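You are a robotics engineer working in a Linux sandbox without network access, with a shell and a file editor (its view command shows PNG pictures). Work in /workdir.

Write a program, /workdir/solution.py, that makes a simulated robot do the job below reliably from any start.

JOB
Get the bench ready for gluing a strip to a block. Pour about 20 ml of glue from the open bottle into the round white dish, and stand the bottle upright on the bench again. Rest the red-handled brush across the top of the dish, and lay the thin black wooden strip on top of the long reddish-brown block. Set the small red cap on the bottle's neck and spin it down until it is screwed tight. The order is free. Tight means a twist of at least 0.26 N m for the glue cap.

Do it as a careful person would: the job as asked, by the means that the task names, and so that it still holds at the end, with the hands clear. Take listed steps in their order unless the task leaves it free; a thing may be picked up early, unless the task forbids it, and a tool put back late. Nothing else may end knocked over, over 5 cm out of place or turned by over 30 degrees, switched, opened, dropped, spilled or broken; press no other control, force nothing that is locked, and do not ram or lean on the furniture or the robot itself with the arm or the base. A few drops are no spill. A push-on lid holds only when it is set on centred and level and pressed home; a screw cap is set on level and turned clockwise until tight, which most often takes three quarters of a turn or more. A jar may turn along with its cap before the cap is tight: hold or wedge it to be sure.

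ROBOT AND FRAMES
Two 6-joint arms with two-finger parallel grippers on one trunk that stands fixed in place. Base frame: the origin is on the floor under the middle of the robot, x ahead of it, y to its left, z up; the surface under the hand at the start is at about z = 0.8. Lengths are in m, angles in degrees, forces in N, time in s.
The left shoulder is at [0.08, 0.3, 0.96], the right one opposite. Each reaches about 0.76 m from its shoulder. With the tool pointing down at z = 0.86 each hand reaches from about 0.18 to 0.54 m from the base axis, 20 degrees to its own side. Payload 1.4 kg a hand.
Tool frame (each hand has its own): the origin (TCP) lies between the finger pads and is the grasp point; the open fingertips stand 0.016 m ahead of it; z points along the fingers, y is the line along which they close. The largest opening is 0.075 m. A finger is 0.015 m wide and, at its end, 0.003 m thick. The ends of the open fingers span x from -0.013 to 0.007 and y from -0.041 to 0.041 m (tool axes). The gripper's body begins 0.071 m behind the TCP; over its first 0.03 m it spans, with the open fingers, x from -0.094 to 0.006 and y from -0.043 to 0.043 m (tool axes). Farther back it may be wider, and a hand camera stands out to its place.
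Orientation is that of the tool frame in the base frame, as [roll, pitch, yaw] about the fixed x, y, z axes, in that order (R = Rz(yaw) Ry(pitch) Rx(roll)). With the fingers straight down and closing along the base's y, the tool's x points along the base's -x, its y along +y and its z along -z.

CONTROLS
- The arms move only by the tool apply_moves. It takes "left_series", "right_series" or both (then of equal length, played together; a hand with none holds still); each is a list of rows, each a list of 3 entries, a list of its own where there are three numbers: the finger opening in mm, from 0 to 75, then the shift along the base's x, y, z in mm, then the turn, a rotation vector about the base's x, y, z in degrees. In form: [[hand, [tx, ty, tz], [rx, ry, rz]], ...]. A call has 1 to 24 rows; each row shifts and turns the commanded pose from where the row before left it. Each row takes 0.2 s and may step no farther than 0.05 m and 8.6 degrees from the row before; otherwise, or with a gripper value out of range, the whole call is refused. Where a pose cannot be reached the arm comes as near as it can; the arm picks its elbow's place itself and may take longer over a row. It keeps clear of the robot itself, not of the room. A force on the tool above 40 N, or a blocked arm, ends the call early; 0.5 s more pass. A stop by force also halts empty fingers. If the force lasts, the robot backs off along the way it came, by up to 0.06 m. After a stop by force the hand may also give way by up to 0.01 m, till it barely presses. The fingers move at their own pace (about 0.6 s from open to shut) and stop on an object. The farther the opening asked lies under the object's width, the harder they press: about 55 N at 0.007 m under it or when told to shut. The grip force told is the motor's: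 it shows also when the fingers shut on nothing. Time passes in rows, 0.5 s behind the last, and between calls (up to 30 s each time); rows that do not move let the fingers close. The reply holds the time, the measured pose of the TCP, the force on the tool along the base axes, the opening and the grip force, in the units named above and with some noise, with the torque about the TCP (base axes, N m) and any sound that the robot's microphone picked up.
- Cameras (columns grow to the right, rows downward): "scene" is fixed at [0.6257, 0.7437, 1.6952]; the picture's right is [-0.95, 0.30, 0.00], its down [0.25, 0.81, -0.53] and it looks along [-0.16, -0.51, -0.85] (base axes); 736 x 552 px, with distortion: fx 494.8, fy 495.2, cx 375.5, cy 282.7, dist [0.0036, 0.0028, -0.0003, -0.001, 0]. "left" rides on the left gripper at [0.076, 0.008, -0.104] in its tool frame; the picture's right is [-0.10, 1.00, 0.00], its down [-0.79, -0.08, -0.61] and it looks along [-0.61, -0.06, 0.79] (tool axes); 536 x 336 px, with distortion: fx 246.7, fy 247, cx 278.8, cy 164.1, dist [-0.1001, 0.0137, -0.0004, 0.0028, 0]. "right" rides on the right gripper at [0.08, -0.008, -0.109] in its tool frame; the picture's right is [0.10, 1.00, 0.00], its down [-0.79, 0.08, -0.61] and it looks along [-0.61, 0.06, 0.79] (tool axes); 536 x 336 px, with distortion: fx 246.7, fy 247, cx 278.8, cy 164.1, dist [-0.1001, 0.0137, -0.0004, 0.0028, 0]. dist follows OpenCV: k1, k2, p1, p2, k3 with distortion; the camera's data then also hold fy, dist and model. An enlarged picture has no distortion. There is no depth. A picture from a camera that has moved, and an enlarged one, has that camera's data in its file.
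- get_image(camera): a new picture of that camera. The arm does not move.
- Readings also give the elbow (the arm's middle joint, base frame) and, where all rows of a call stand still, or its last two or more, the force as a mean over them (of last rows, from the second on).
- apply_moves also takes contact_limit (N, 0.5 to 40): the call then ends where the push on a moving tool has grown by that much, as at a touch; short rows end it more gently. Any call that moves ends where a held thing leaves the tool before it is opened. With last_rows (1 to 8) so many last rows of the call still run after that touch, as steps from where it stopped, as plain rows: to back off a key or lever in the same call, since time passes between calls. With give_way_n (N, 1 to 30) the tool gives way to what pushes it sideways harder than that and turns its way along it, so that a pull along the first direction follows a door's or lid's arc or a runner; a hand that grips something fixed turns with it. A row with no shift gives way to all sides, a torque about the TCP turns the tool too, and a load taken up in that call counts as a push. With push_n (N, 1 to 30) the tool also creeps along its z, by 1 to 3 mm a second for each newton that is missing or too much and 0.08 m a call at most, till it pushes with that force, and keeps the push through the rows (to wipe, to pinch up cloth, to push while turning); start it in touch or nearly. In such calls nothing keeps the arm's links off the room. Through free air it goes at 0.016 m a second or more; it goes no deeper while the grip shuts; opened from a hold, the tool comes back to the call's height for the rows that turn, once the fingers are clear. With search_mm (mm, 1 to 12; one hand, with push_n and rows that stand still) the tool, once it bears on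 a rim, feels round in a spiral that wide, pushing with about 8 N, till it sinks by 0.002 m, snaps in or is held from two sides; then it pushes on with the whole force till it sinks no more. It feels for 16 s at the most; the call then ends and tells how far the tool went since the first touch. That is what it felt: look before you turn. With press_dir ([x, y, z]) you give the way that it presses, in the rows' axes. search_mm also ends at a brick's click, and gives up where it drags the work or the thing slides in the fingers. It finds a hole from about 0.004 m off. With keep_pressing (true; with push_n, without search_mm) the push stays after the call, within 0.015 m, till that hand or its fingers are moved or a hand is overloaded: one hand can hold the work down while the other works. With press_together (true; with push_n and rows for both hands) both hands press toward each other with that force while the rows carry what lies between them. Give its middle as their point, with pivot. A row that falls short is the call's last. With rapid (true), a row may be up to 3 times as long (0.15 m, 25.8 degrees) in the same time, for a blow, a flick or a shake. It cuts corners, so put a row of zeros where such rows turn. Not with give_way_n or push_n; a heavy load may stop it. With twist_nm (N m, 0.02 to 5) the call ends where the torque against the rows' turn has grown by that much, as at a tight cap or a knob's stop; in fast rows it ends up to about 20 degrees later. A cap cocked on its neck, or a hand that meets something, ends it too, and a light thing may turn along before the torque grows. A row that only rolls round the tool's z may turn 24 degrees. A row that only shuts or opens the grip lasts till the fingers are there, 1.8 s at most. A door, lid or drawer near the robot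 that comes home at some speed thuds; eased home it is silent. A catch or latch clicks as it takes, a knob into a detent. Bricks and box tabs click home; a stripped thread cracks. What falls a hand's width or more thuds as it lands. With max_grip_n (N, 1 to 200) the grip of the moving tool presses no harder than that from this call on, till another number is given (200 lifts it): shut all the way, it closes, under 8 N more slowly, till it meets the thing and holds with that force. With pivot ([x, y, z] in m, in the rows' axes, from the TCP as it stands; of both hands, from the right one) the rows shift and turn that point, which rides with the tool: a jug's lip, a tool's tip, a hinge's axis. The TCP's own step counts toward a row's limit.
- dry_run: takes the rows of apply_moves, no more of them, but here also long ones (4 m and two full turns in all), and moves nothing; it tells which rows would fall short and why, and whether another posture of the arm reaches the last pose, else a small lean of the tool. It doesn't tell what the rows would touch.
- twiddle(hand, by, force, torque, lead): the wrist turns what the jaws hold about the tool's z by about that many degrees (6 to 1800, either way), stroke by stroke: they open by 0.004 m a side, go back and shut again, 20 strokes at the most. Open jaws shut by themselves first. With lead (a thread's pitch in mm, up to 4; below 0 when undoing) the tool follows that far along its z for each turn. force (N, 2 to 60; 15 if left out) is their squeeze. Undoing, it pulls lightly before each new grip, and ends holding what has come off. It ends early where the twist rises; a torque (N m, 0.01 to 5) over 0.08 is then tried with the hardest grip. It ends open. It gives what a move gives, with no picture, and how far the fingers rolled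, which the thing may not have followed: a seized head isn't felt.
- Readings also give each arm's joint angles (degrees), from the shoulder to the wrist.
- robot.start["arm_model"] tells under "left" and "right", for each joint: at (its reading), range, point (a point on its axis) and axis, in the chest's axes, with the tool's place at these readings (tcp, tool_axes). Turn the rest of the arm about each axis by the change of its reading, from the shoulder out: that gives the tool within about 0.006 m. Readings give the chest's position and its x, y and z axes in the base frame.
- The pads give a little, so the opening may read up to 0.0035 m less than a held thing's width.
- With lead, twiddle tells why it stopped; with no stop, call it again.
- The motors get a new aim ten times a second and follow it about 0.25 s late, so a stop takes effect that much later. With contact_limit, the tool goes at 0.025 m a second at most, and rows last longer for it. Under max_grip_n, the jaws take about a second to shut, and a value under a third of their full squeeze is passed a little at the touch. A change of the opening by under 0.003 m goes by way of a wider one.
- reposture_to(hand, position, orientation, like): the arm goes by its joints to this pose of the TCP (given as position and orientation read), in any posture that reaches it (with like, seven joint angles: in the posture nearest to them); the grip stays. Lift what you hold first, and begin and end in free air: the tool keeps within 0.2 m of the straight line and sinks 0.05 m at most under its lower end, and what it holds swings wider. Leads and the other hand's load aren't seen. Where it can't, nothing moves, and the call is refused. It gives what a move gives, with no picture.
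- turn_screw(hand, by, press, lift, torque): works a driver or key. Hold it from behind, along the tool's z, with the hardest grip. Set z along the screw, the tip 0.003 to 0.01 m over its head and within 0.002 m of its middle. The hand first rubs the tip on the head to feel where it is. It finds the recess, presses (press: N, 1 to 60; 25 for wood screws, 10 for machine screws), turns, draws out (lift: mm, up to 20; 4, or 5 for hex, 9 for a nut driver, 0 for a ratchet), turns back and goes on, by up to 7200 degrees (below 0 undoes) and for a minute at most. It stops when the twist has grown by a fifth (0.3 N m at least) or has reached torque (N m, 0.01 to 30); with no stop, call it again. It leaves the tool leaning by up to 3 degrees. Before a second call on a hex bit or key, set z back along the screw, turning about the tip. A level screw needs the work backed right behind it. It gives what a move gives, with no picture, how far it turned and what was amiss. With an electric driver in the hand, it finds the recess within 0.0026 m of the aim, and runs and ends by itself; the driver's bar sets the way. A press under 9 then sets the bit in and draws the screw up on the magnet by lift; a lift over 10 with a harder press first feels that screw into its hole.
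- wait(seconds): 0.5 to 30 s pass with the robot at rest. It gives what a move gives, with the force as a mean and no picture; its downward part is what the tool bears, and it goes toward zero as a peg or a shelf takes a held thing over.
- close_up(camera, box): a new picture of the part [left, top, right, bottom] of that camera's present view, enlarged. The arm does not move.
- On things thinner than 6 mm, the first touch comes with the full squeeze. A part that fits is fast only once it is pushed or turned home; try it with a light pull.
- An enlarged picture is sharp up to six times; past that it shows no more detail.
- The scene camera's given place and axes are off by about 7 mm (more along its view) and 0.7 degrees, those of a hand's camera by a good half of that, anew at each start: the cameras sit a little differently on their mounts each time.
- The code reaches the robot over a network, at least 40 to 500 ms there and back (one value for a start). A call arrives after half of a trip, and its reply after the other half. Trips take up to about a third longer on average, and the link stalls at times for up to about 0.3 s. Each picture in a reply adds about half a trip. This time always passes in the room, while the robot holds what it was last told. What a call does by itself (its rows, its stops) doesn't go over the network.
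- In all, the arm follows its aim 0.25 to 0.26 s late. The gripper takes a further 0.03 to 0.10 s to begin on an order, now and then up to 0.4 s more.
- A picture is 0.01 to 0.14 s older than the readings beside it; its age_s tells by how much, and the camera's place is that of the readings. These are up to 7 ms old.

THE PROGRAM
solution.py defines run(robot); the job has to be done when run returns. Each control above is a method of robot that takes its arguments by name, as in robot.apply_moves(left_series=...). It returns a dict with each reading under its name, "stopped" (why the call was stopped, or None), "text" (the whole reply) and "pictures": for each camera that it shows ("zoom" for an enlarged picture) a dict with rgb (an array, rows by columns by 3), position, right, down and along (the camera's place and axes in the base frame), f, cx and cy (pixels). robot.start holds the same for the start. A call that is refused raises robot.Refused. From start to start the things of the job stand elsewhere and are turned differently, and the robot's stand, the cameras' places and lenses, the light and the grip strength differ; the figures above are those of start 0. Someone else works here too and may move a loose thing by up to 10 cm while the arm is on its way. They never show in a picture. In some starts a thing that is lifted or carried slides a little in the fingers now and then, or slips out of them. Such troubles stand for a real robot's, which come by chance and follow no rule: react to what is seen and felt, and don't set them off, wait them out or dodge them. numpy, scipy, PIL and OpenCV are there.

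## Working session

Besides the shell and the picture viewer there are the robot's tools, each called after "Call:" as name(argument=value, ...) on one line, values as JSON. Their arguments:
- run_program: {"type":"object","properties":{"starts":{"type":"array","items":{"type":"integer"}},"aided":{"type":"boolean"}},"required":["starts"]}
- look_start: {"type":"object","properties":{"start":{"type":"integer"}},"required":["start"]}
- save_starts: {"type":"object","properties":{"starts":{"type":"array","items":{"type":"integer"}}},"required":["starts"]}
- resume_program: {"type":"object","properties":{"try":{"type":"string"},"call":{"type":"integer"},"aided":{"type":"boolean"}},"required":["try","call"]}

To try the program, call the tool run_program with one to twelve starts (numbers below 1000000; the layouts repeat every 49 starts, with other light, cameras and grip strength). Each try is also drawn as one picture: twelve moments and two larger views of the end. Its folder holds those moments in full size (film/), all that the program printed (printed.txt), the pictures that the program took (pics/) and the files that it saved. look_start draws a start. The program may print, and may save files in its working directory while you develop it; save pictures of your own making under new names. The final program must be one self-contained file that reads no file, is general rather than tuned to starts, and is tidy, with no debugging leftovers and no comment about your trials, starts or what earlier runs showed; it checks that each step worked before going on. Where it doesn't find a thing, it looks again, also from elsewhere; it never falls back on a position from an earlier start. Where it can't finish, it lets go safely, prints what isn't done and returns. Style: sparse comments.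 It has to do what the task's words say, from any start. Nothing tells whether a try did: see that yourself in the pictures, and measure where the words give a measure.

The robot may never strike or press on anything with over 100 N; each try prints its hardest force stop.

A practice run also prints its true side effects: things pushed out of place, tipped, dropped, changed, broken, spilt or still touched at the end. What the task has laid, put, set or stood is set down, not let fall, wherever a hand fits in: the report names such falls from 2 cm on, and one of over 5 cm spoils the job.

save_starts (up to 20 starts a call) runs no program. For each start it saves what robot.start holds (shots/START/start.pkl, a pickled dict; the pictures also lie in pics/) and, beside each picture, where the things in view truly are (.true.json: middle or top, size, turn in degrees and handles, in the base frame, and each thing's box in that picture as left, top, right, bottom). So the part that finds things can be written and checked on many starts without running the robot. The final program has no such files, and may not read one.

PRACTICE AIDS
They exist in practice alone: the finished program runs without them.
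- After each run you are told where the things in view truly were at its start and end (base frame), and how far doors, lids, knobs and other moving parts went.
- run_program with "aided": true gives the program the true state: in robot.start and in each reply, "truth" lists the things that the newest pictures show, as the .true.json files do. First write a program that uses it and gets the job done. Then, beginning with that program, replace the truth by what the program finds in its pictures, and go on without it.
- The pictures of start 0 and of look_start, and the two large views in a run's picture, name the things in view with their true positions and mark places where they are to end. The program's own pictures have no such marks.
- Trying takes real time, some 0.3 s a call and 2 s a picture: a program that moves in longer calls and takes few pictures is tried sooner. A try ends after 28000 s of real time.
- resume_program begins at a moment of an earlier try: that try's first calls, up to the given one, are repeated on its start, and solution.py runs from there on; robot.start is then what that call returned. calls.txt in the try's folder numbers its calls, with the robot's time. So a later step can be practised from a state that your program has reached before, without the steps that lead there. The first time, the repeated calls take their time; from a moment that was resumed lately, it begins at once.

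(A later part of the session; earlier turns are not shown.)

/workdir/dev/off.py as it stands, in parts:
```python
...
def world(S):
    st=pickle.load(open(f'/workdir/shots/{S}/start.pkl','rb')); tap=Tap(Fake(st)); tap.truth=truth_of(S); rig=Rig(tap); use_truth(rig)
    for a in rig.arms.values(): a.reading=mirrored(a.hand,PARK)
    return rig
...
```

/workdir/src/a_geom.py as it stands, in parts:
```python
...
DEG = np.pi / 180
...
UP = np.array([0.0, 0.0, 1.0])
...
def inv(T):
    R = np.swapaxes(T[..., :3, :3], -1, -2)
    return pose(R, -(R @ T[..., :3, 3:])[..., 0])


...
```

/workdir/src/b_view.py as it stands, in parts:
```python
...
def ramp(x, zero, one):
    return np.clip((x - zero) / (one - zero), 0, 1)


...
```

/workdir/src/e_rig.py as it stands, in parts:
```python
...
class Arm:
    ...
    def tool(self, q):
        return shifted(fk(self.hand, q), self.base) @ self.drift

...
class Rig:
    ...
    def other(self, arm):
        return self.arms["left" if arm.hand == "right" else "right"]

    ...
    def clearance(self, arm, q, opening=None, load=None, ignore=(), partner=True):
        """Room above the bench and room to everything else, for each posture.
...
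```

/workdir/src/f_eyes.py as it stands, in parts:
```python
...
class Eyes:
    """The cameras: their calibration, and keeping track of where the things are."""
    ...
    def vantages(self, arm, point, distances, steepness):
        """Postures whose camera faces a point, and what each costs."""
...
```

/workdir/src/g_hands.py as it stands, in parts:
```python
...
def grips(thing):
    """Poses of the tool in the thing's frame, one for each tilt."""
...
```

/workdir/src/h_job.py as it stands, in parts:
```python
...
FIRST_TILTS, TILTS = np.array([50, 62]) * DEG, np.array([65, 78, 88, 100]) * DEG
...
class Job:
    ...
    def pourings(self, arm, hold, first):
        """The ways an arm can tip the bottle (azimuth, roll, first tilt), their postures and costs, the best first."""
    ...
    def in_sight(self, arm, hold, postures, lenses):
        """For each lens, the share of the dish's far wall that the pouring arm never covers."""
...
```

```bash
cd /workdir; ls; ls src dev; cat dev/build.sh; wc -l solution.py src/*
```

```text
__pycache__
dev
pics
runs
shots
solution.py
src
start0
dev:
a_tmp.py
a_tmp2.py
ba1.py
ba2.py
ba3.py
ba_005_start0.pkl
ba_005_start1.pkl
build.sh
cal.py
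chk_body.py
colors.py
cs.sh
cv.py
design.py
det1.py
det2.py
ed.py
ev.sh
final_v1.py
fit1.py
found.pkl
gl.sh
kin0.py
lg.sh
lib.py
m0.png
m12.png
m24.png
m36.png
mont.py
off.py
pk.py
rect.py
reg.txt
reg1.py
reg_005_start0.pkl
reg_005_start1.pkl
shape.py
sheet.py
src_bak1
sv.py
t1.py
t10.py
t11.py
t12.py
t13.py
t14.py
t15.py
t16.py
t17.py
t18.py
t19.py
t2.py
t20.py
t21.py
t22.py
t3.py
t4.py
t5.py
t6.py
t7.py
t8.py
t9.py
tools.py
v.png
v2.png
vis0.py
wrapl.py
x1.py
x10.py
x11.py
x12.py
x13.py
x14.py
x15.py
x16.py
x17.py
x18.py
x19.py
x2.py
x20.py
x21.py
x3.py
x4.py
x5.py
x6.py
x7.py
x8.py
x9.py
xc.py

src:
a_geom.py
b_view.py
c_body.py
d_things.py
e_rig.py
f_eyes.py
g_hands.py
h_job.py
z_run.py
#!/bin/bash
# build.sh [experiment]: solution.py = src parts (+ dev tools + experiment)
cd /workdir
if [ -z "$1" ]; then cat src/[a-z]_*.py > solution.py; else cat src/[a-y]_*.py dev/tools.py dev/xc.py dev/$1.py > solution.py; fi
python -m py_compile solution.py
  2091 solution.py
   193 src/a_geom.py
   222 src/b_view.py
    71 src/c_body.py
   278 src/d_things.py
   261 src/e_rig.py
   371 src/f_eyes.py
   340 src/g_hands.py
   352 src/h_job.py
     6 src/z_run.py
  4185 total
```

```bash
cd /workdir; cat src/h_job.py
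```

```text
# ---------------------------------------------------------------- the job

FIRST_TILTS, TILTS = np.array([50, 62]) * DEG, np.array([65, 78, 88, 100]) * DEG
WANTED, ENOUGH, AFTERFLOW = 20, 17, 1.4
STROKE = 60 * DEG
TIGHT = 0.42
TRIES = 6
WRENCH = pose(pointing(0, 65 * DEG), [0, 0, 0.014])


def attempt(action, *arguments):
    """Run an action; if it fails, say why and return False."""
    try:
        action(*arguments)
    except Exception as trouble:
        print(f"{action.__name__} failed: {trouble}")
        return False
    return True


class Job:
    def __init__(self, rig, eyes):
        self.rig, self.eyes, self.hands = rig, eyes, Hands(rig, eyes)
        self.bottle, self.dish, self.block, self.brush, self.cap, self.strip, _ = rig.things.values()
        self.poured, self.tight = 0.0, False

    def strip_goals(self):
        along, angle, pitch = mesh([0, -0.02, 0.02, -0.04, 0.04], np.arange(-90, 90, 9) * DEG,
                                   np.array([0, -10, 10]) * DEG)
        poses = self.block.T @ standing(along, 0, angle, self.block.size[2] + 0.044 * abs(pitch)) @ pose(ry(pitch))
        return poses, 6 * abs(along) + 1.5 * abs(angle) + 1.5 * (abs(angle) > 20 * DEG) + 8 * abs(pitch)

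    def brush_goals(self):
        angle, along, pitch = mesh(np.arange(0, 360, 8) * DEG, [0, -0.008, 0.008], np.array([0, -11, 11]) * DEG)
        poses = self.dish.T @ standing(0 * angle, 0, angle, 0.033 + 0.035 * abs(pitch)) @ pose(ry(pitch))
        poses = poses @ standing(along, 0, 0, 0)
        crowded = ramp(self.hands.room(self.brush, poses, self.dish), 0.03, 0.008)
        return poses, crowded + 40 * abs(along) + 8 * abs(pitch)

    def lay_strip(self):
        self.hands.lay(self.strip, self.block, self.strip_goals)

    def rest_brush(self):
        self.hands.lay(self.brush, self.dish, self.brush_goals)

    def tipped(self, azimuth, roll, tilt):
        """The bottle tilted toward an azimuth, with its lip over the middle of the dish."""
        R = rz(azimuth) @ ry(tilt)
        lip = self.dish.place + np.multiply.outer(0.074 + 0.06 * np.maximum(85 * DEG - tilt, 0), UP)
        return pose(R @ rz(roll), lip - R @ [0.011, 0, 0.114])

    def pourings(self, arm, hold, first):
        """The ways an arm can tip the bottle (azimuth, roll, first tilt), their postures and costs, the best first."""
        ways = np.stack(mesh(np.arange(0, 360, 8) * DEG, np.arange(0, 360, 8) * DEG, [first]), 1)
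        q = arm.posture(self.tipped(ways[:, :1], ways[:, 1:2], np.r_[first, TILTS]) @ inv(hold))
        smooth = (slack(q).min(1) > 3 * DEG) & (abs(np.diff(q, axis=1)).max((1, 2)) < 35 * DEG)
        ways, q = ways[smooth], q[smooth]
        if not len(q):
            return ways, q, np.zeros(0)
        floor, room = (a.reshape(len(q), -1).min(1) for a in self.rig.clearance(
            arm, q.reshape(-1, 6), 0.053, (self.bottle, hold), partner=mirrored(self.rig.other(arm).hand, PARK)))
        cost = ramp(slack(q).min(1), 16 * DEG, 2 * DEG) ** 2
        cost += ramp(room, 0.02, 0.004) ** 2 + ramp(floor, 0.025, 0.007) ** 2
        if arm.held:
            cost += 2 * ramp(abs(q[:, 0, 5] - arm.q[5]), 80 * DEG, 130 * DEG)
        order = [k for k in np.argsort(cost) if floor[k] > 0.008 and room[k] > 0.005]
        return ways[order], q[order], cost[order]

    def in_sight(self, arm, hold, postures, lenses):
        """For each lens, the share of the dish's far wall that the pouring arm never covers."""
        centres, radii = arm.spheres(postures, 0.053)
        bottle = carry(arm.tool(postures) @ hold, box([0], [0], [20, 45, 70, 100]))
        centres = np.concatenate([centres, bottle], 1).reshape(-1, 3)
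        radii = np.tile(np.r_[radii, 0.027, 0.027, 0.027, 0.014], len(postures)) + 0.008
        away = self.dish.place - lenses
        angle = np.arctan2(away[:, 1], away[:, 0])[:, None] + np.linspace(-1.2, 1.2, 5)
        wall = self.dish.place + np.stack([0.03 * np.cos(angle), 0.03 * np.sin(angle), 0.02 + 0 * angle], -1)
        rays, offsets = unit(lenses[:, None] - wall), centres - wall[:, :, None]
        along = np.maximum(np.einsum("lwi,lwci->lwc", rays, offsets), 0)
        return ((offsets ** 2).sum(-1) - along ** 2 > radii ** 2).all(-1).mean(1)

    def plan_pour(self, arm, hold):
        """The cost, the way to tip the bottle, the wrist's roll, and the posture in which the other hand watches."""
        watcher, best = self.rig.other(arm), (np.inf, None, 0, None)
        stands, strain = self.eyes.vantages(watcher, self.dish.place + 0.02 * UP, (0.24, 0.3, 0.38), (42, 52, 62))
        stands, strain = stands[np.argsort(strain)[:240]], np.sort(strain)[:240]
        lenses = (watcher.tool(stands) @ watcher.mount)[:, :3, 3]
        away = lenses - self.dish.place
        strain += 2 * np.linalg.norm(away, axis=1) + 2 * abs(unit(away)[:, 2] - 0.77)
        for first, penalty in zip(FIRST_TILTS, (0, 1)):
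            for way, q, cost in list(zip(*self.pourings(arm, hold, first)))[:50]:
                if cost + penalty + strain.min(initial=np.inf) < best[0] - 0.1:
                    room = np.min([self.rig.clearance(watcher, stands, partner=posture)[1] for posture in q[::2]], 0)
                    costs = cost + penalty + strain + np.where(room > 0.02, ramp(room, 0.05, 0.02), np.inf)
                    costs += 4 * (1 - self.in_sight(arm, hold, q[2:], lenses))
                    best = min(best, (costs.min(), way, q[0, 5], stands[np.argmin(costs)]), key=lambda one: one[0])
            if best[0] < 2.5:
                break
        return best

    def aim_bottle(self):
        """Bring the tilted bottle and the other hand's camera to the dish; returns the arm and the way to tip."""
        rig, eyes, hands, dish = self.rig, self.eyes, self.hands, self.dish
        eyes.hunt(dish)
        finish = np.full((2, len(grips(self.bottle))), np.inf)
        finish[:, 0], _, rolls, _ = zip(*(self.plan_pour(arm, inv(grips(self.bottle)[0])) for arm in hands.arms))
        arm = hands.fetch(self.bottle, finish, rolls)
        watcher = rig.other(arm)
        for _ in range(3):
            hands.check_grip(arm)
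            planned = dish.T
            cost, way, _, stand = self.plan_pour(arm, arm.hold)
            if cost == np.inf:
                raise Trouble("no way to pour with the dish in sight")
            rig.travel(arm, self.tipped(*way) @ inv(arm.hold), 0.45, rest=2)
            hands.check_grip(arm)
            rig.travel(watcher, stand, rest=2)
            if eyes.review([eyes.look(watcher)], dish) and gap(planned, dish.T)[0] < 0.012:
                return arm, way
            rig.park(watcher)
            if dish.lost:
                break
        raise Trouble("the dish is not under the bottle")

    def tip(self, arm, way, tilt, speed=0.4):
        path = arm.posture(self.tipped(*way[:2], np.linspace(lean(self.bottle.T), tilt, 12)) @ inv(arm.hold))
        self.rig.play({arm: path}, speed, rest=1)

    def pour(self):
        """Tip the bottle by small steps while the glue is seen to rise, then stand it where it can be capped."""
        rig, eyes, hands = self.rig, self.eyes, self.hands
        arm, way = self.aim_bottle()
        watcher = rig.other(arm)
        view = eyes.look(watcher)

        def measure():
            close = eyes.zoom(watcher, view, carry(self.dish.T, lathe((40, 0), (40, 35))))
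            self.poured = eyes.glue_in(self.dish, close)
            return self.poured

        try:
            tilt = 76 * DEG
            for _ in range(4):
                if measure() > ENOUGH:
                    break
                self.tip(arm, way, 66 * DEG)
                hands.check_grip(arm)
                gain = 0
                while self.poured + 0.4 * gain < WANTED - AFTERFLOW and tilt < 115 * DEG:
                    step = np.clip((WANTED - 2 - self.poured - gain) / 9, 0.3 * (gain < 1),
                                   2.2 if self.poured < 0.2 else 1.2)
                    tilt, before = tilt + step * DEG, self.poured
                    self.tip(arm, way, tilt)
                    gain = max(measure() - before, 0)
                self.tip(arm, way, 68 * DEG, 0.8)
                rig.call("wait", seconds=1.5)
                tilt -= 0.5 * DEG
        finally:
            self.tip(arm, way, way[2], 0.7)
        rig.park(watcher)
        stations = self.stations()
        hands.put(arm, lambda: stations)

    def setting_costs(self, bottles):
        """For each bottle, arm and grip, what it costs to set the cap on its neck."""
        tools = bottles[:, None, None] @ turns(self.bottle)[:, None] @ shifted(grips(self.cap), 0.11 * UP)
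        costs = np.stack([self.hands.risk(arm, tools, self.cap, self.bottle).min(1) for arm in self.hands.arms], 1)
        tilts = np.array(HANDLING["cap"][3])
        return costs + np.where(tilts < 0, np.inf, (abs(tilts - 20) / 35) ** 2)

    def tightening_costs(self, bottles):
        """For each bottle, holding arm and side to hold it from, what it costs to screw the cap down."""
        bottles, costs = bottles[:, None] @ turns(self.bottle, 10), []
        for holder in self.hands.arms:
            holding = self.hands.risk(holder, bottles @ grips(self.bottle)[0], self.bottle, self.cap, alone=True)
            turning = self.hands.risk(self.rig.other(holder), bottles @ shifted(WRENCH, self.bottle.seat * UP),
                                      self.cap, self.bottle, alone=True)
            costs.append(holding + np.max([np.roll(turning, k, 1) for k in range(-3, 4)], 0))
        return np.stack(costs, 1)

    def stations(self):
        """Places to stand the bottle for capping, with their costs."""
        spots = self.hands.spots(self.bottle)
        costs = self.tightening_costs(spots).min((1, 2))
        spots, costs = spots[costs < np.inf], costs[costs < np.inf]
        if not len(spots):
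            raise Trouble("no place where both hands reach the bottle")
        costs += 0.5 * ramp(self.hands.room(self.bottle, spots), 0.06, 0.02)
        costs += 0.5 * ramp(self.dish.distance(spots[:, :3, 3]), 0.11, 0.05)
        costs += self.setting_costs(spots).min((1, 2)) + np.linalg.norm(spots[:, :3, 3] - self.bottle.place, axis=1)
        return spots, costs

    def station_bottle(self):
        """See that the bottle stands where it can be capped."""
        for _ in range(3):
            self.eyes.hunt(self.bottle)
            here = self.tightening_costs(self.bottle.T[None]).min()
            if self.cap.support is None:
                here += self.setting_costs(self.bottle.T[None]).min()
            if here < 1.2:
                return
            stations = self.stations()
            if here < stations[1].min() + 0.3:
                return
            if self.cap.support:
                self.cap.T = None
            self.hands.lay(self.bottle, None, lambda: stations)
            if self.cap.support:
                self.cap.T = shifted(self.bottle.T, self.bottle.seat * UP)
        raise Trouble("the bottle does not stay where both hands reach it")

    def set_cap(self):
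        rig, hands, bottle, cap = self.rig, self.hands, self.bottle, self.cap
        self.station_bottle()
        arm = hands.fetch(cap, self.setting_costs(bottle.T[None])[0])
        R = hands.bring(arm, lambda: (shifted(bottle.T, bottle.size * UP)[None], np.zeros(1)), bottle)[:3, :3]

        def at(height):
            return pose(R, bottle.place + bottle.size * UP + aside + height * UP) @ inv(arm.hold)

        for k in range(18):
            radius, angle = 0.0007 * (k % 6) ** 0.5, 2.4 * (k - 1)
            aside = rz(heading(arm.T)) @ [0.0004 + radius * np.cos(angle), 0.7 * radius * np.sin(angle), 0]
            rig.slide(arm, at(0.01), 0.2, rest=2)
            before = bottle.place
            hands.examine(arm, bottle)
            if bottle.lost or np.linalg.norm(bottle.place - before) > 0.01:
                raise Trouble("the bottle is not under the cap")
            rig.slide(arm, at(0.005), 0.12, rest=1)
            rig.settle(arm, at(0.0015), 0.0006, 6)
            for height in np.arange(-0.002, -0.025, -0.0035):
                rig.slide(arm, at(height), 0.12, rest=1, touching=True)
                if arm.T[2, 3] > at(height + 0.004)[2, 3]:
                    break
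            if arm.T[2, 3] < at(-0.012)[2, 3]:
                cap.support = bottle
                return hands.release(arm)
        raise Trouble("the cap does not go onto the neck")

    def hold_and_grip(self):
        rig, hands, bottle, cap = self.rig, self.hands, self.bottle, self.cap
        self.station_bottle()
        costs = self.tightening_costs(bottle.T[None])[0]
        k, turned = np.unravel_index(np.argmin(costs), costs.shape)
        holder, side = hands.arms[k], turns(bottle, 10)[turned]
        turner = rig.other(holder)
        rig.park(turner)
        if not hands.grasp(holder, bottle, side @ grips(bottle)[0]):
            raise Trouble("the bottle has moved")
        cap.T = shifted(bottle.T, bottle.seat * UP) @ side
        start = cap.T @ pose(rz(STROKE / 2)) @ WRENCH
        rig.fingers(turner, 0.05)
        rig.travel(turner, drawn_back(start, 0.055), rest=2)
        for back in (0.03, 0):
            if not self.eyes.steer_by(turner, cap, 0.018):
                cap.lost = True
                raise Trouble("the cap is not on the bottle")
            rig.slide(turner, drawn_back(start, back), 0.3, rest=2)
        return holder, turner

    def tighten(self):
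        """Hold the bottle with one hand and turn the cap with the other, stroke by stroke."""
        rig, cap = self.rig, self.cap
        holder, turner = self.hold_and_grip()

        def swing(start, end, press):
            return turner.posture(shifted(cap.T, -press * UP) @ pose(rz(np.linspace(start, end, 16))) @ WRENCH)

        idle, twist = None, 0
        for _ in range(12):
            rig.settle(turner, cap.T @ pose(rz(STROKE / 2)) @ WRENCH, 0.001, 2)
            rig.fingers(turner, 0, max_grip_n=40)
            if abs(turner.width - cap.size[0]) > 0.005:
                raise Trouble("the fingers did not close on the cap")
            angle = STROKE / 2
            while angle > -STROKE / 2 and twist < TIGHT:
                start, angle = angle, angle - (4 if twist > 0.1 else 15.1) * DEG
                rig.play({turner: swing(start, angle, 0.003)}, 0.4, rest=2, touching=True)
                felt = (turner.moment[2] - holder.moment[2]) / 2
                idle = np.clip(felt, -0.1, 0.15) if idle is None else idle
                twist = felt - idle
            rig.fingers(turner, 0.05)
            self.tight = twist >= TIGHT
            if self.tight:
                break
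            rig.play({turner: swing(angle, STROKE / 2, 0)}, 0.8, rest=2)
            self.eyes.steer_by(turner, cap, 0.008)
        rig.slide(turner, self.hands.clear_of(turner, turner.T, -turner.T[:3, 2], 0.06), 0.4)
        self.hands.release(holder)
        if not self.tight:
            raise Trouble("the cap turns without getting tight")

    def rests_on(self, thing, support, *within):
        """Whether a thing was last seen on its support, their middles that near along the longer one's axes."""
        if not (thing.known and support.known and thing.support is support):
            return False
        longer, shorter = sorted((thing, support), key=lambda one: -one.size[0])
        return (abs(carry(inv(longer.T), shorter.place)[0, :2]) < within).all()

    def undone(self):
        """The steps still to do, in their order."""
        capped = self.cap.support is self.bottle
        self.tight &= capped or not self.cap.known
        steps = [("the strip is not on the block", self.lay_strip, self.rests_on(self.strip, self.block, 0.06, 0.015)),
                 ("the glue is not poured", self.pour, self.poured > ENOUGH - 0.5),
                 ("the cap is not on the bottle", self.set_cap, capped or self.tight),
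                 ("the cap is not tight", self.tighten, self.tight),
                 ("the brush is not across the dish", self.rest_brush,
                  self.rests_on(self.brush, self.dish, 0.022, 0.016))]
        return [(lack, step) for lack, step, done in steps if not done]

    def clear_hands(self):
        """Let go of everything and park, the hands that carry nothing first; False if one stays full."""
        for arm in sorted(self.hands.arms, key=lambda arm: bool(arm.held)):
            for _ in range(3):
                if attempt(self.hands.let_go, arm):
                    break
        return not any(arm.held for arm in self.hands.arms)

    def find_all(self):
        """Look again for the job's things that have gone missing."""
        for thing in (self.bottle, self.dish, self.block, self.brush, self.cap, self.strip):
            if thing.T is not None and not attempt(self.eyes.hunt, thing):
                thing.T = thing.support = None

    def look_over(self):
        self.clear_hands()
        self.eyes.review(self.eyes.tiles())

    def work(self):
        """Do the steps until a last look finds nothing left that can be done; returns what is lacking."""
        tries, looked = {}, False
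        while True:
            self.find_all()
            steps = [step for _, step in self.undone()]
            if self.set_cap in steps:
                steps = [step for step in steps if step != self.tighten]
            if self.cap.support or self.brush.support:
                steps = [step for step in steps if step != self.pour]
            steps = [step for step in steps if tries.get(step, 0) < TRIES]
            if not steps and looked:
                return [lack for lack, _ in self.undone()]
            looked = not steps
            if looked:
                attempt(self.look_over)
                continue
            self.hands.whim = 0.4 * tries.get(steps[0], 0)
            tries[steps[0]] = tries.get(steps[0], 0) + 1
            if not attempt(steps[0]) and not self.clear_hands():
                return [lack for lack, _ in self.undone()] + ["a hand is not empty"]
```

```bash
cd /workdir; cat dev/a_tmp.py; cat dev/off.py; grep -n "def vantages" -A22 src/f_eyes.py; grep -n "def glue_in" -A45 src/f_eyes.py
```

```text
from off import *
import os
for S in [int(a) for a in sys.argv[1:]]:
    if not os.path.exists(f'/workdir/shots/{S}/start.pkl'): print(S,'no shot'); continue
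    rig=world(S); eyes=Eyes(rig); job=Job(rig,eyes)
    if job.dish.T is None or rig.low is None: print(S,'no dish'); continue
    job.bottle.T=None; hold=inv(grips(job.bottle)[0]); T0=job.dish.T; out=[]
    for dx in (0,.008):
        job.dish.T=shifted(T0,[dx,0,0])
        r=min(((*job.plan_pour(a,hold),a.hand) for a in rig.arms.values()),key=lambda r:r[0])
        out.append((r[0],r[1][2]/DEG if r[1] is not None else 0,r[4][0]))
    if max(o[0] for o in out)>1.7: print(S,T0[:2,3],' '.join(f'{c:.1f}/{f:.0f}{h}' for c,f,h in out),flush=True)
from lib import *
exec(open('/workdir/dev/tools.py').read())
class Fake:
    Refused=Exception
    def __init__(s,start): s.start=start
def truth_of(S):
    out={}
    for f in glob.glob(f'/workdir/shots/{S}/pics/000_*.true.json'):
        for t in json.load(open(f))['things']: out[NM.get(t['name'],t['name'])]=t
    return out
def world(S):
    st=pickle.load(open(f'/workdir/shots/{S}/start.pkl','rb')); tap=Tap(Fake(st)); tap.truth=truth_of(S); rig=Rig(tap); use_truth(rig)
    for a in rig.arms.values(): a.reading=mirrored(a.hand,PARK)
    return rig
def loadview(run,name,key):
    d=pickle.load(open(f'/workdir/runs/{run}/{name}.pkl','rb'))[key]
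    v=View(dict(rgb=d['rgb'],f=d['f'][0],fy=d['f'][1],cx=d['c'][0]+.5,cy=d['c'][1]+.5,dist=d['dist']),d['T'],d['cork'])
    v.hidden=np.unpackbits(d['hidden'])[:v.shape[0]*v.shape[1]].reshape(v.shape)>0; return v
def load(run,name): return pickle.load(open(f'/workdir/runs/{run}/{name}.pkl','rb'))
def outline(im,view,th,T,c=(0,255,255),s=1):
    for _,part in th.parts:
        cv2.polylines(im,[np.round((cv2.convexHull(view.project(carry(T,part)).astype(np.float32))+.5)*s*8-4).astype(np.int32)],True,c,1,cv2.LINE_AA,3)
def circle(im,view,T,r,z,c=(0,255,255),s=1):
    uv=view.project(carry(T,lathe((r,z),count=60)))
    for u in (uv+.5)*s-.5: cv2.circle(im,tuple(np.round(u*8).astype(int).tolist()),6,c,-1,cv2.LINE_AA,3)
def big(view,s=2): return cv2.resize(view.rgb,None,fx=s,fy=s,interpolation=cv2.INTER_CUBIC)
def show(ims,cols=2,name='/tmp/v.png'):
    h=max(i.shape[0] for i in ims); w=max(i.shape[1] for i in ims); ims=[np.pad(i,((0,h-i.shape[0]),(0,w-i.shape[1]),(0,0))) for i in ims]
    while len(ims)%cols: ims.append(ims[0]*0)
    cv2.imwrite(name,np.vstack([np.hstack(ims[i:i+cols]) for i in range(0,len(ims),cols)])[...,::-1])
CAL=[f'015_start{k}' for k in [1,7,12,*range(16,25)]]
RUNS=[f'007_start{k}' for k in (0,2,3)]+[f'014_start{k}' for k in range(4,16) if k not in(7,12)]+CAL
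def survey_of(run):
    rig,eyes=load_state(Fake(pickle.load(open(f'/workdir/runs/{run}/state_survey.pkl','rb'))['start']),f'/workdir/runs/{run}/state_survey.pkl')
    return rig,eyes,[loadview(run,os.path.basename(f)[:-4],'v') for f in sorted(glob.glob(f'/workdir/runs/{run}/view*.pkl'))]
def align(A,B):
    a,b=A.mean(0),B.mean(0); H=(A-a).T@(B-b); t=np.arctan2(H[0,1]-H[1,0],H[0,0]+H[1,1]); R=rz(t); return pose(R,np.r_[b,0]-R@np.r_[a,0])
def state(run,name):
    p=f'/workdir/runs/{run}/state_{name}.pkl'; return load_state(Fake(pickle.load(open(p,'rb'))['start']),p)
def picture(run,n):
    d=json.load(open(f'/workdir/runs/{run}/pics/{n}.json')); d['rgb']=cv2.imread(f'/workdir/runs/{run}/pics/{n}.png')[...,::-1].copy(); return d
290:    def vantages(self, arm, point, distances, steepness):
291-        """Postures whose camera faces a point, and what each costs."""
292-        azimuth, down, roll, distance = mesh(np.arange(0, 360, 12) * DEG, np.array(steepness) * DEG,
293-                                             np.arange(-120, 121, 20) * DEG, distances)
294-        R = pointing(azimuth, np.pi / 2 - down)
295-        q = arm.posture(pose(R @ rz(roll + np.pi / 2) @ rx(-10 * DEG),
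296-                             point - distance[:, None] * R[:, :, 2]) @ inv(arm.mount))
297-        q = q[slack(q) > 5 * DEG]
298-        if not len(q):
299-            return q, np.zeros(0)
300-        floor, room = self.rig.clearance(arm, q, partner=mirrored(self.rig.other(arm).hand, PARK))
301-        cost = ramp(slack(q), 25 * DEG, 0) ** 2 + ramp(floor, 0.12, 0.02) ** 2 + ramp(room, 0.05, 0.01) ** 2
302-        cost += 0.1 * abs(q - arm.q).max(1)
303-        free = (floor > 0.04) & (room > 0.02)
304-        return q[free], cost[free]
305-
306-    def hunt(self, thing):
307-        """Look for a missing thing from the fixed camera, then from above its last place, then from everywhere."""
308-        rig = self.rig
309-        if thing.known:
310-            return
311-        for arm in rig.arms.values():
312-            rig.park(arm)
330:    def glue_in(self, dish, view):
331-        """Millilitres in the dish, from how far the glue reaches along its floor and up its far wall."""
332-        view = self.screened(view, dish)
333-        T, edged = dish.fit_flat([view], dish.T, (0.005, 0.002, 0.001))
334-        if edged < 0.5:
335-            T, edged = dish.fit_flat([view], dish.T, (0.012, 0.007, 0.004, 0.002, 0.001))
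336-        along = np.arange(-25, 26, 0.2)
337-        radius, height = 29 + np.minimum(along, 0) + 0.04 * np.maximum(along - 8, -8), 7 + np.maximum(along, 0)
338-        away = T[:3, 3] - view.T[:3, 3]
339-        angle = np.arctan2(away[1], away[0]) + np.linspace(-75, 75, 51)[:, None] * DEG
340-        profile = np.stack([radius * np.cos(angle), radius * np.sin(angle), height + 0 * angle], -1) / 1000
341-        uv = view.project(T[:3, 3] + profile)
342-        yellow = sample(view.tone[..., 1], uv)[view.shows(uv).all(1)]
343-        if edged < 0.5 or len(yellow) < 8:
344-            raise Trouble("the dish is not in sight")
345-        yellow -= np.median(yellow[:, along > 19])
346-        floor = np.median(yellow[:, along < -3])
347-        border = 0.53 * floor if floor > 0.13 else 0.13
348-        reach = np.median(along[np.argmax(np.cumsum(yellow - border, 1), 1)])
349-        return np.interp(reach, [-25, -16, -10, -5, 2, 7.6, 25], [0, 0.4, 2.5, 5, 8.5, 13, 59])
350-
351-    def in_hand(self, arm, view, guess):
352-        """Where the held thing appears in the tool's frame, and how well its outline was seen."""
353-        thing, T = arm.held, arm.T
354-        spread = np.array([0.004, 0.001, 0.004, 0.015, 0.15, 0.015, 0.004])
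355-        if thing.name == "cap":
356-            spread[:6] = 0.0003, 0.0003, 0.0003, 0.005, 0.015, 0.005
357-
358-        def fit(start, reaches):
359-            fitted, edged = thing.refine([view], lambda x: T @ nudge(x[:6]) @ start @ pose(p=x[6] * UP),
360-                                         spread, reaches)
361-            return inv(T) @ fitted, edged
362-
363-        best = fit(guess, (0.0015, 0.001))
364-        margin = best[1] + 0.12
365-        for slid in np.arange(0, min(thing.size[2] * 0.6, 0.035), 0.006) if best[1] < 0.8 else []:
366-            hold, edged = fit(guess @ pose(p=-slid * UP), (0.005, 0.003, 0.002, 0.001))
367-            if edged > max(margin, best[1]) and (inv(guess) @ hold)[2, 3] < 0.003:
368-                best = hold, edged
369-        return best
370-
371-
```

```bash
cd /workdir; cat dev/x18.py dev/gl.sh dev/ev.sh dev/cs.sh dev/lg.sh; ls runs | tail -5; ls runs/062* | head -30
```

```text
def run(robot):
    job=start(robot); guarded(job,job.work)
#!/bin/bash
cd /workdir/runs; for d in $1_start*; do echo -n "${d#*start}: "; grep -E "glue " $d/log.txt | awk '$4>0{printf "%s@%s ", $4,$6}' | cut -c1-200; done
#!/bin/bash
# ev.sh run : unusual events
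cd /workdir/runs; for d in $1_start*; do echo -n "${d#*start}: "; grep -E "seek|grasp.*False|hunted|pulled|FAILED|not located" $d/log.txt | sed 's/  */ /g; s/\[ /[/g; s/ lean.*//; s/ [0-9]*s\]//' | awk '/not located/{n++; next}{printf "%s; ",$0} END{print "unlocated",n}' | cut -c1-${W:-420}; done
#!/bin/bash
# cs.sh run : cap summary
cd /workdir/runs
for d in $1_start*; do echo -n "$d: "; awk '
$3=="grasp"&&$5=="cap"{printf "grip %s %s ", $4,$7}
$3=="step"{if($4+0>-12 && $6+0>4)printf "x"; if($4+0<-12&&($6+0>4||$4+0<-18.5)&&!ok){printf "ok(%s) ",$4; ok=1}}
$3=="steer"{if($4!="True")printf " NOSTEER"; if(n)printf "|"}
$3=="twist"{n++; printf " %d",$4*100}
$3=="FAILED"||$3=="ABORT"{$2="";printf " <%s>",substr($0,1,90)}
$3=="LACKS"{printf " %s %s",$2,$4}' $d/log.txt; echo; done
#!/bin/bash
# lg.sh run from to [pattern]
awk -v a=$2 -v b=$3 '{n=substr($1,2)+0; if(n>=a&&n<=b) print}' /workdir/runs/$1/log.txt | grep -v hunted | grep -E "${4:-.}" | sed 's/  */ /g; s/\[ /[/g' | cut -c1-${W:-130} | head -${N:-45}
062_start47
062_start48
062_start5003
062_start61234
062_start777777
runs/062_start40:
calls.txt
film
film.png
pics
printed.txt
solution.py

runs/062_start41:
calls.txt
film
film.png
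pics
printed.txt
solution.py

runs/062_start42:
calls.txt
film
film.png
pics
printed.txt
solution.py

runs/062_start43:
calls.txt
film
film.png
pics
printed.txt
```

```bash
cd /workdir; dev/build.sh; cd dev; cat lib.py | head -20; cat > a_tmp2.py <<'E'
from off import *
S=int(sys.argv[1])
rig=world(S); eyes=Eyes(rig); job=Job(rig,eyes)
job.bottle.T=None; hold=inv(grips(job.bottle)[0])
print(job.dish.place)
for arm in rig.arms.values():
    for first in FIRST_TILTS:
        w,q,c=job.pourings(arm,hold,first); print(arm.hand,first/DEG,len(w),np.round(c[:5],2),np.round(w[:3]/DEG))
    watcher=rig.other(arm)
    for d,s in [((0.24,0.3,0.38),(42,52,62)),((0.46,),(42,52,62)),((0.24,0.3,0.38,),(33,)),((0.46,),(33,)),((0.54,),(33,42))]:
        st,cost=eyes.vantages(watcher,job.dish.place+0.02*UP,d,s)
        out=''
        w,q,c=job.pourings(arm,hold,FIRST_TILTS[1])
        if len(st) and len(w):
            lenses=(watcher.tool(st)@watcher.mount)[:,:3,3]
            best=[]
            for k in range(min(len(w),50)):
                room=np.min([rig.clearance(watcher,st,partner=p)[1] for p in q[k][::2]],0)
                sight=job.in_sight(arm,hold,q[k][2:],lenses)
                tot=c[k]+cost+np.where(room>0.02,ramp(room,0.05,0.02),np.inf)+4*(1-sight)
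                j=np.argmin(tot); best.append((round(tot[j],2),round(c[k],2),round(cost[j],2),round(room[j],3),sight[j]))
            out=min(best)
        print('  watcher',watcher.hand,d,s,len(st),out)
E
python a_tmp2.py 47; python a_tmp2.py 13
```

```text
import glob, pickle, json, time, sys
import numpy as np
np.set_printoptions(precision=2,suppress=True,linewidth=200)
for _f in sorted(glob.glob('/workdir/src/[a-y]_*.py')): exec(compile(open(_f).read(),_f,'exec'))
[ 0.77 -0.14  0.8 ]
left 50.0 0 [] []
left 62.0 0 [] []
  watcher right (0.24, 0.3, 0.38) (42, 52, 62) 112 
  watcher right (0.46,) (42, 52, 62) 50 
  watcher right (0.24, 0.3, 0.38) (33,) 110 
  watcher right (0.46,) (33,) 58 
  watcher right (0.54,) (33, 42) 85 
right 50.0 0 [] []
right 62.0 6 [0.23 0.41 0.76 0.78 0.97] [[272. 248.  62.]
 [264. 256.  62.]
 [280. 248.  62.]]
  watcher left (0.24, 0.3, 0.38) (42, 52, 62) 11 (np.float64(5.58), np.float64(0.76), np.float64(0.52), np.float64(0.041), np.float64(0.0))
  watcher left (0.46,) (42, 52, 62) 15 (np.float64(4.38), np.float64(0.23), np.float64(0.15), np.float64(0.05), np.float64(0.0))
  watcher left (0.24, 0.3, 0.38) (33,) 30 (np.float64(4.92), np.float64(0.23), np.float64(0.32), np.float64(0.039), np.float64(0.0))
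  watcher left (0.46,) (33,) 31 (np.float64(4.37), np.float64(0.23), np.float64(0.14), np.float64(0.05), np.float64(0.0))
  watcher left (0.54,) (33, 42) 52 (np.float64(4.34), np.float64(0.23), np.float64(0.11), np.float64(0.05), np.float64(0.0))
[ 0.72 -0.23  0.8 ]
left 50.0 0 [] []
left 62.0 0 [] []
  watcher right (0.24, 0.3, 0.38) (42, 52, 62) 232 
  watcher right (0.46,) (42, 52, 62) 80 
  watcher right (0.24, 0.3, 0.38) (33,) 171 
  watcher right (0.46,) (33,) 66 
  watcher right (0.54,) (33, 42) 90 
right 50.0 10 [0.07 0.36 0.37 0.37 0.5 ] [[264. 232.  50.]
 [ 96. 136.  50.]
 [256. 240.  50.]]
right 62.0 24 [0.04 0.04 0.04 0.07 0.09] [[264. 232.  62.]
 [264. 240.  62.]
 [272. 224.  62.]]
  watcher left (0.24, 0.3, 0.38) (42, 52, 62) 9 (np.float64(1.68), np.float64(0.64), np.float64(0.26), np.float64(0.027), np.float64(1.0))
  watcher left (0.46,) (42, 52, 62) 12 (np.float64(0.69), np.float64(0.07), np.float64(0.16), np.float64(0.036), np.float64(1.0))
  watcher left (0.24, 0.3, 0.38) (33,) 27 (np.float64(0.25), np.float64(0.07), np.float64(0.18), np.float64(0.05), np.float64(1.0))
  watcher left (0.46,) (33,) 27 (np.float64(0.23), np.float64(0.07), np.float64(0.16), np.float64(0.05), np.float64(1.0))
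  watcher left (0.54,) (33, 42) 45 (np.float64(0.19), np.float64(0.07), np.float64(0.13), np.float64(0.05), np.float64(1.0))
```

View /workdir/runs/062_start47/film.png

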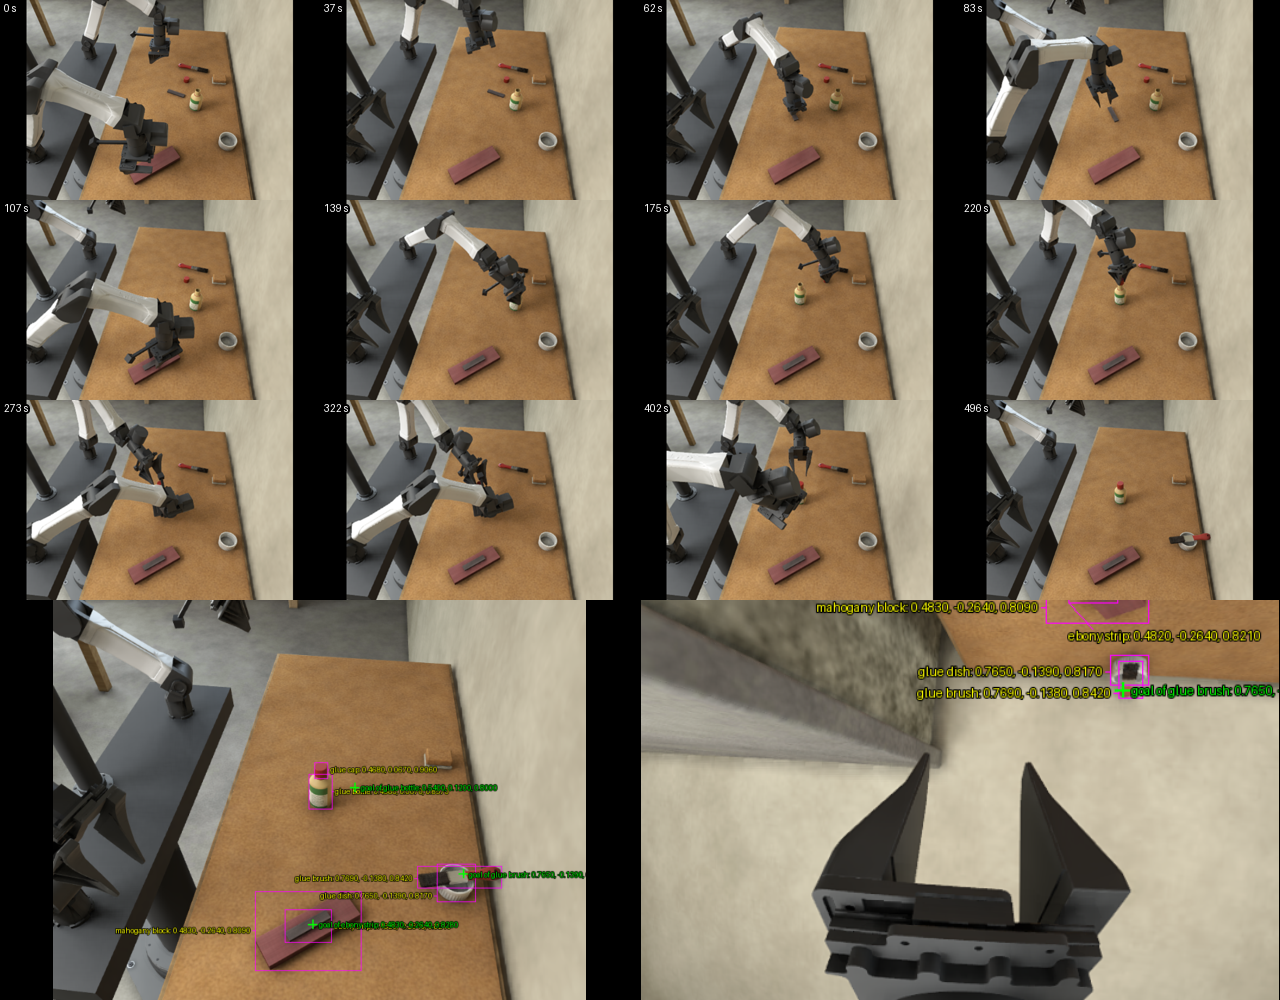

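```bash
cd /workdir; cat src/a_geom.py | sed -n 95,193p; grep -n "def clearance" -A42 src/e_rig.py; sed -n 1,45p src/g_hands.py
```

```text
    return pose(rz(yaw), np.stack([x, y, z], -1))


def heading(T):
    return np.arctan2(T[..., 1, 0], T[..., 0, 0])


def lean(T):
    return np.arccos(np.clip(T[..., 2, 2], -1, 1))


def unit(v):
    return v / np.maximum(np.linalg.norm(v, axis=-1, keepdims=True), 1e-12)


def mesh(*axes):
    return [a.ravel() for a in np.meshgrid(*axes, indexing="ij")]


def solve(misfit, spread, rounds=6):
    """Gauss-Newton for unknowns of a given spread about zero; large misfits count less in later rounds."""
    x = np.zeros(len(spread))
    for k in range(rounds):
        errors = misfit(x)
        weight = (1 + (k > 1) * (errors / 2) ** 2) ** -0.5
        slopes = np.array([misfit(x + step) - errors for step in np.diag(spread * 1e-3)]) * weight * 1e3
        x = x - spread * np.linalg.solve(slopes @ slopes.T + np.eye(len(x)), slopes @ (errors * weight) + x / spread)
    return x


def pointing(azimuth, tilt):
    """Tool axes: fingers down, swung by tilt toward azimuth (camera behind for tilt > 0)."""
    return rz(azimuth) @ ry(np.pi - np.asarray(tilt, float))


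# ---------------------------------------------------------------- kinematics

SIDE = {"left": 1, "right": -1}
UPPER_ARM, FOREARM, WRIST, ELBOW_BEND = 0.264, 0.2522, 0.074, 13.76 * DEG
TOOL = np.array([0.044, 0.0, 0.1665])
LOW = np.array([-110, -85, 24, -88, -88, -118]) * DEG
HIGH = np.array([110, 115, 172, 88, 88, 118]) * DEG


def arm_base(hand):
    return np.array([0.06, 0.3 * SIDE[hand], 0.96])


def links(hand, q):
    """Shoulder, elbow, wrist pitch joint, wrist centre, wrist link axes and tool pose."""
    q = np.moveaxis(np.asarray(q, float), -1, 0)
    R = rz(q[0])
    shoulder = arm_base(hand) + 0.02 * R[..., 0]
    elbow = shoulder + UPPER_ARM * (R @ ry(q[1]))[..., 2]
    pitch = elbow + FOREARM * (R @ ry(q[1] + q[2] - ELBOW_BEND))[..., 2]
    W = R @ ry(q[1] + q[2] + q[3])
    centre = pitch + WRIST * W[..., 2]
    R = W @ rx(q[4]) @ rz(q[5])
    return shoulder, elbow, pitch, centre, W, pose(R, centre + R @ TOOL)


def fk(hand, q):
    return links(hand, q)[-1]


def ik(hand, T):
    """Joint angles; out of reach, the elbow comes out straight and so beyond its limit."""
    w = T[..., :3, 3] - T[..., :3, :3] @ TOOL - arm_base(hand)
    q0 = np.arctan2(w[..., 1], w[..., 0])
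    M = rz(-q0) @ T[..., :3, :3]
    s = np.arctan2(M[..., 0, 2], M[..., 2, 2])
    s = np.where(s < -np.pi / 2, s + 2 * np.pi, s)
    r = np.hypot(w[..., 0], w[..., 1]) - 0.02 - WRIST * np.sin(s)
    z = w[..., 2] - WRIST * np.cos(s)
    c = np.clip((r * r + z * z - UPPER_ARM ** 2 - FOREARM ** 2) / (2 * UPPER_ARM * FOREARM), -1, 1)
    e = np.arccos(c)
    q1 = np.arctan2(r, z) - np.arctan2(FOREARM * np.sin(e), UPPER_ARM + FOREARM * c)
    q2 = e + ELBOW_BEND
    return np.stack([q0, q1, q2, s - q1 - q2, -np.arcsin(np.clip(M[..., 1, 2], -1, 1)),
                     np.arctan2(M[..., 1, 0], M[..., 1, 1])], -1)


def slack(q):
    return np.minimum(q - LOW, HIGH - q).min(-1)


def read_pose(reply, hand):
    R = Rotation.from_euler("xyz", reply[hand + "_orientation"], degrees=True).as_matrix()
    return pose(R, reply[hand + "_position"])


def read_joints(reply, hand):
    q = ik(hand, read_pose(reply, hand))
    if q[2] > ELBOW_BEND + 6 * DEG and abs(q[4]) < 84 * DEG:
        return q
    a, s = np.array(reply[hand + "_joint angles"])[[0, 1, 3, 4, 5, 6]] * DEG, -SIDE[hand]
    return np.array([s * a[0], a[1], a[2], a[3], s * (a[4] - np.pi / 2), s * a[5]])


171:    def clearance(self, arm, q, opening=None, load=None, ignore=(), partner=True):
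172-        """Room above the bench and room to everything else, for each posture.
173-
174-        Fingertips and load are meant to come near the bench and count as 5 mm higher.
175-        """
176-        centres, radii = arm.spheres(q, opening)
177-        allowance = 0.005 * (np.arange(len(radii)) < 24)
178-        thing, hold = load or (arm.held, arm.hold)
179-        if thing:
180-            skin = thing.skin[::len(thing.skin) // 60 + 1]
181-            centres = np.concatenate([centres, carry(arm.tool(q) @ hold, skin)], 1)
182-            radii, allowance = np.r_[radii, np.zeros(len(skin))], np.r_[allowance, np.full(len(skin), 0.005)]
183-        x, y, z = np.moveaxis(centres, -1, 0)
184-        walls = np.minimum(self.high[0] - x, np.maximum(y - self.low[1] + 0.04, z - 1.08) - 0.01)
185-        body = np.minimum(np.maximum(np.maximum(x - 0.16, abs(y) - 0.42), z - 0.9), np.hypot(x + 0.06, y) - 0.06)
186-        room = np.minimum(walls, np.where(radii > 0.044, 1, body)) - radii
187-        sizes = np.broadcast_to(radii, room.shape)
188-        low = np.nonzero(z - radii < BENCH + 0.17)
189-        points = centres[low]
190-        for other in self.things.values():
191-            if other.T is not None and other is not thing and other not in ignore:
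192-                near = (abs(points - other.place) < other.size.max() + 0.06).all(1)
193-                where = low[0][near], low[1][near]
194-                room[where] = np.minimum(room[where], other.distance(points[near]) - sizes[where])
195-        if partner is not False:
196-            theirs, their_radii = self.other(arm).spheres(partner if np.ndim(partner) else None)
197-            near = np.nonzero(((centres > theirs.min(0) - 0.13) & (centres < theirs.max(0) + 0.13)).all(-1))
198-            if len(near[0]):
199-                apart = (cdist(centres[near], theirs) - their_radii).min(1)
200-                room[near] = np.minimum(room[near], apart - sizes[near] - 0.004)
201-        return (z - radii + allowance).min(1) - BENCH, np.minimum(room.min(1), 0.05)
202-
203-    def passable(self, arm, path, margin):
204-        if slack(path).min() < min(1.5 * DEG, slack(path[0]), slack(path[-1])) - 0.5 * DEG:
205-            return False
206-        T = arm.tool(path)
207-        if arm.held and arm.held.name == "bottle":
208-            tilt = lean(T @ arm.hold)
209-            if tilt.max() > max(tilt[0], tilt[-1], 56 * DEG) + 2 * DEG:
210-                return False
211-        distance, angle = gap(T[:-1], T[1:])
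212-        run = np.r_[0, np.cumsum(distance + 0.05 * angle)]
213-        for room, need in zip(self.clearance(arm, path), (0.02, margin)):
# ---------------------------------------------------------------- handling

# Width where it is held, opening on the way there, squeeze, and the tool's tilts.
HANDLING = {
    "bottle": (0.053, 0.075, 40, (-55, -35, -10, 15, 35, 50, 62)),
    "cap": (0.029, 0.055, 30, (0, -30, -15, 15, 30, 42, 50)),
    "brush": (0.0275, 0.05, 14, (0, -30, -15, 15, 30, 42, 50)),
    "strip": (0.02, 0.044, 30, (0, -30, -15, 15, 30, 42, 50)),
}
RELAY = 0.7


def grips(thing):
    """Poses of the tool in the thing's frame, one for each tilt."""
    tilt = np.array(HANDLING[thing.name][3]) * DEG
    R = pointing(0, tilt)
    if thing.name == "bottle":
        x, z = 0.002 * np.sign(tilt), np.interp(tilt / DEG, [-55, -35, 35, 62], [0.06, 0.062, 0.062, 0.064])
    elif thing.name == "cap":
        x, z = -0.003 * np.sin(tilt), np.where(tilt == 0, 0.023, 0.02)
    else:
        lowest = (R @ np.array([[0.007, -0.008], [0, 0], [0.016, 0.016]]))[:, 2].min(1)
        x, z = -0.012 * np.sin(tilt), (0.001 if thing.name == "strip" else 0.002) - lowest
    tools = pose(R, np.c_[x, 0 * x, z])
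    if thing.name == "brush":
        ferrule, handle = (standing(x, 0, np.array([0, np.pi]), 0)[:, None] @ tools for x in (0.006, -0.064))
        return np.concatenate([*ferrule, handle[0], handle[1, tilt < 35 * DEG]])
    return tools


def off_middle(grip):
    return abs(grip[..., 0, 3]) > 0.04


def turns(thing, step=15):
    """Turns about the upright axis that leave a thing the same."""
    return pose(rz(np.arange(0, 2 * np.pi - 0.01, thing.symmetry or step * DEG)))


def drawn_back(T, distance):
    return T @ pose(p=(0, 0, -distance))


def pushed(thing, along, push):
    """The poses a long thing slides through while a finger pushes that far across it, that far from its middle."""
```

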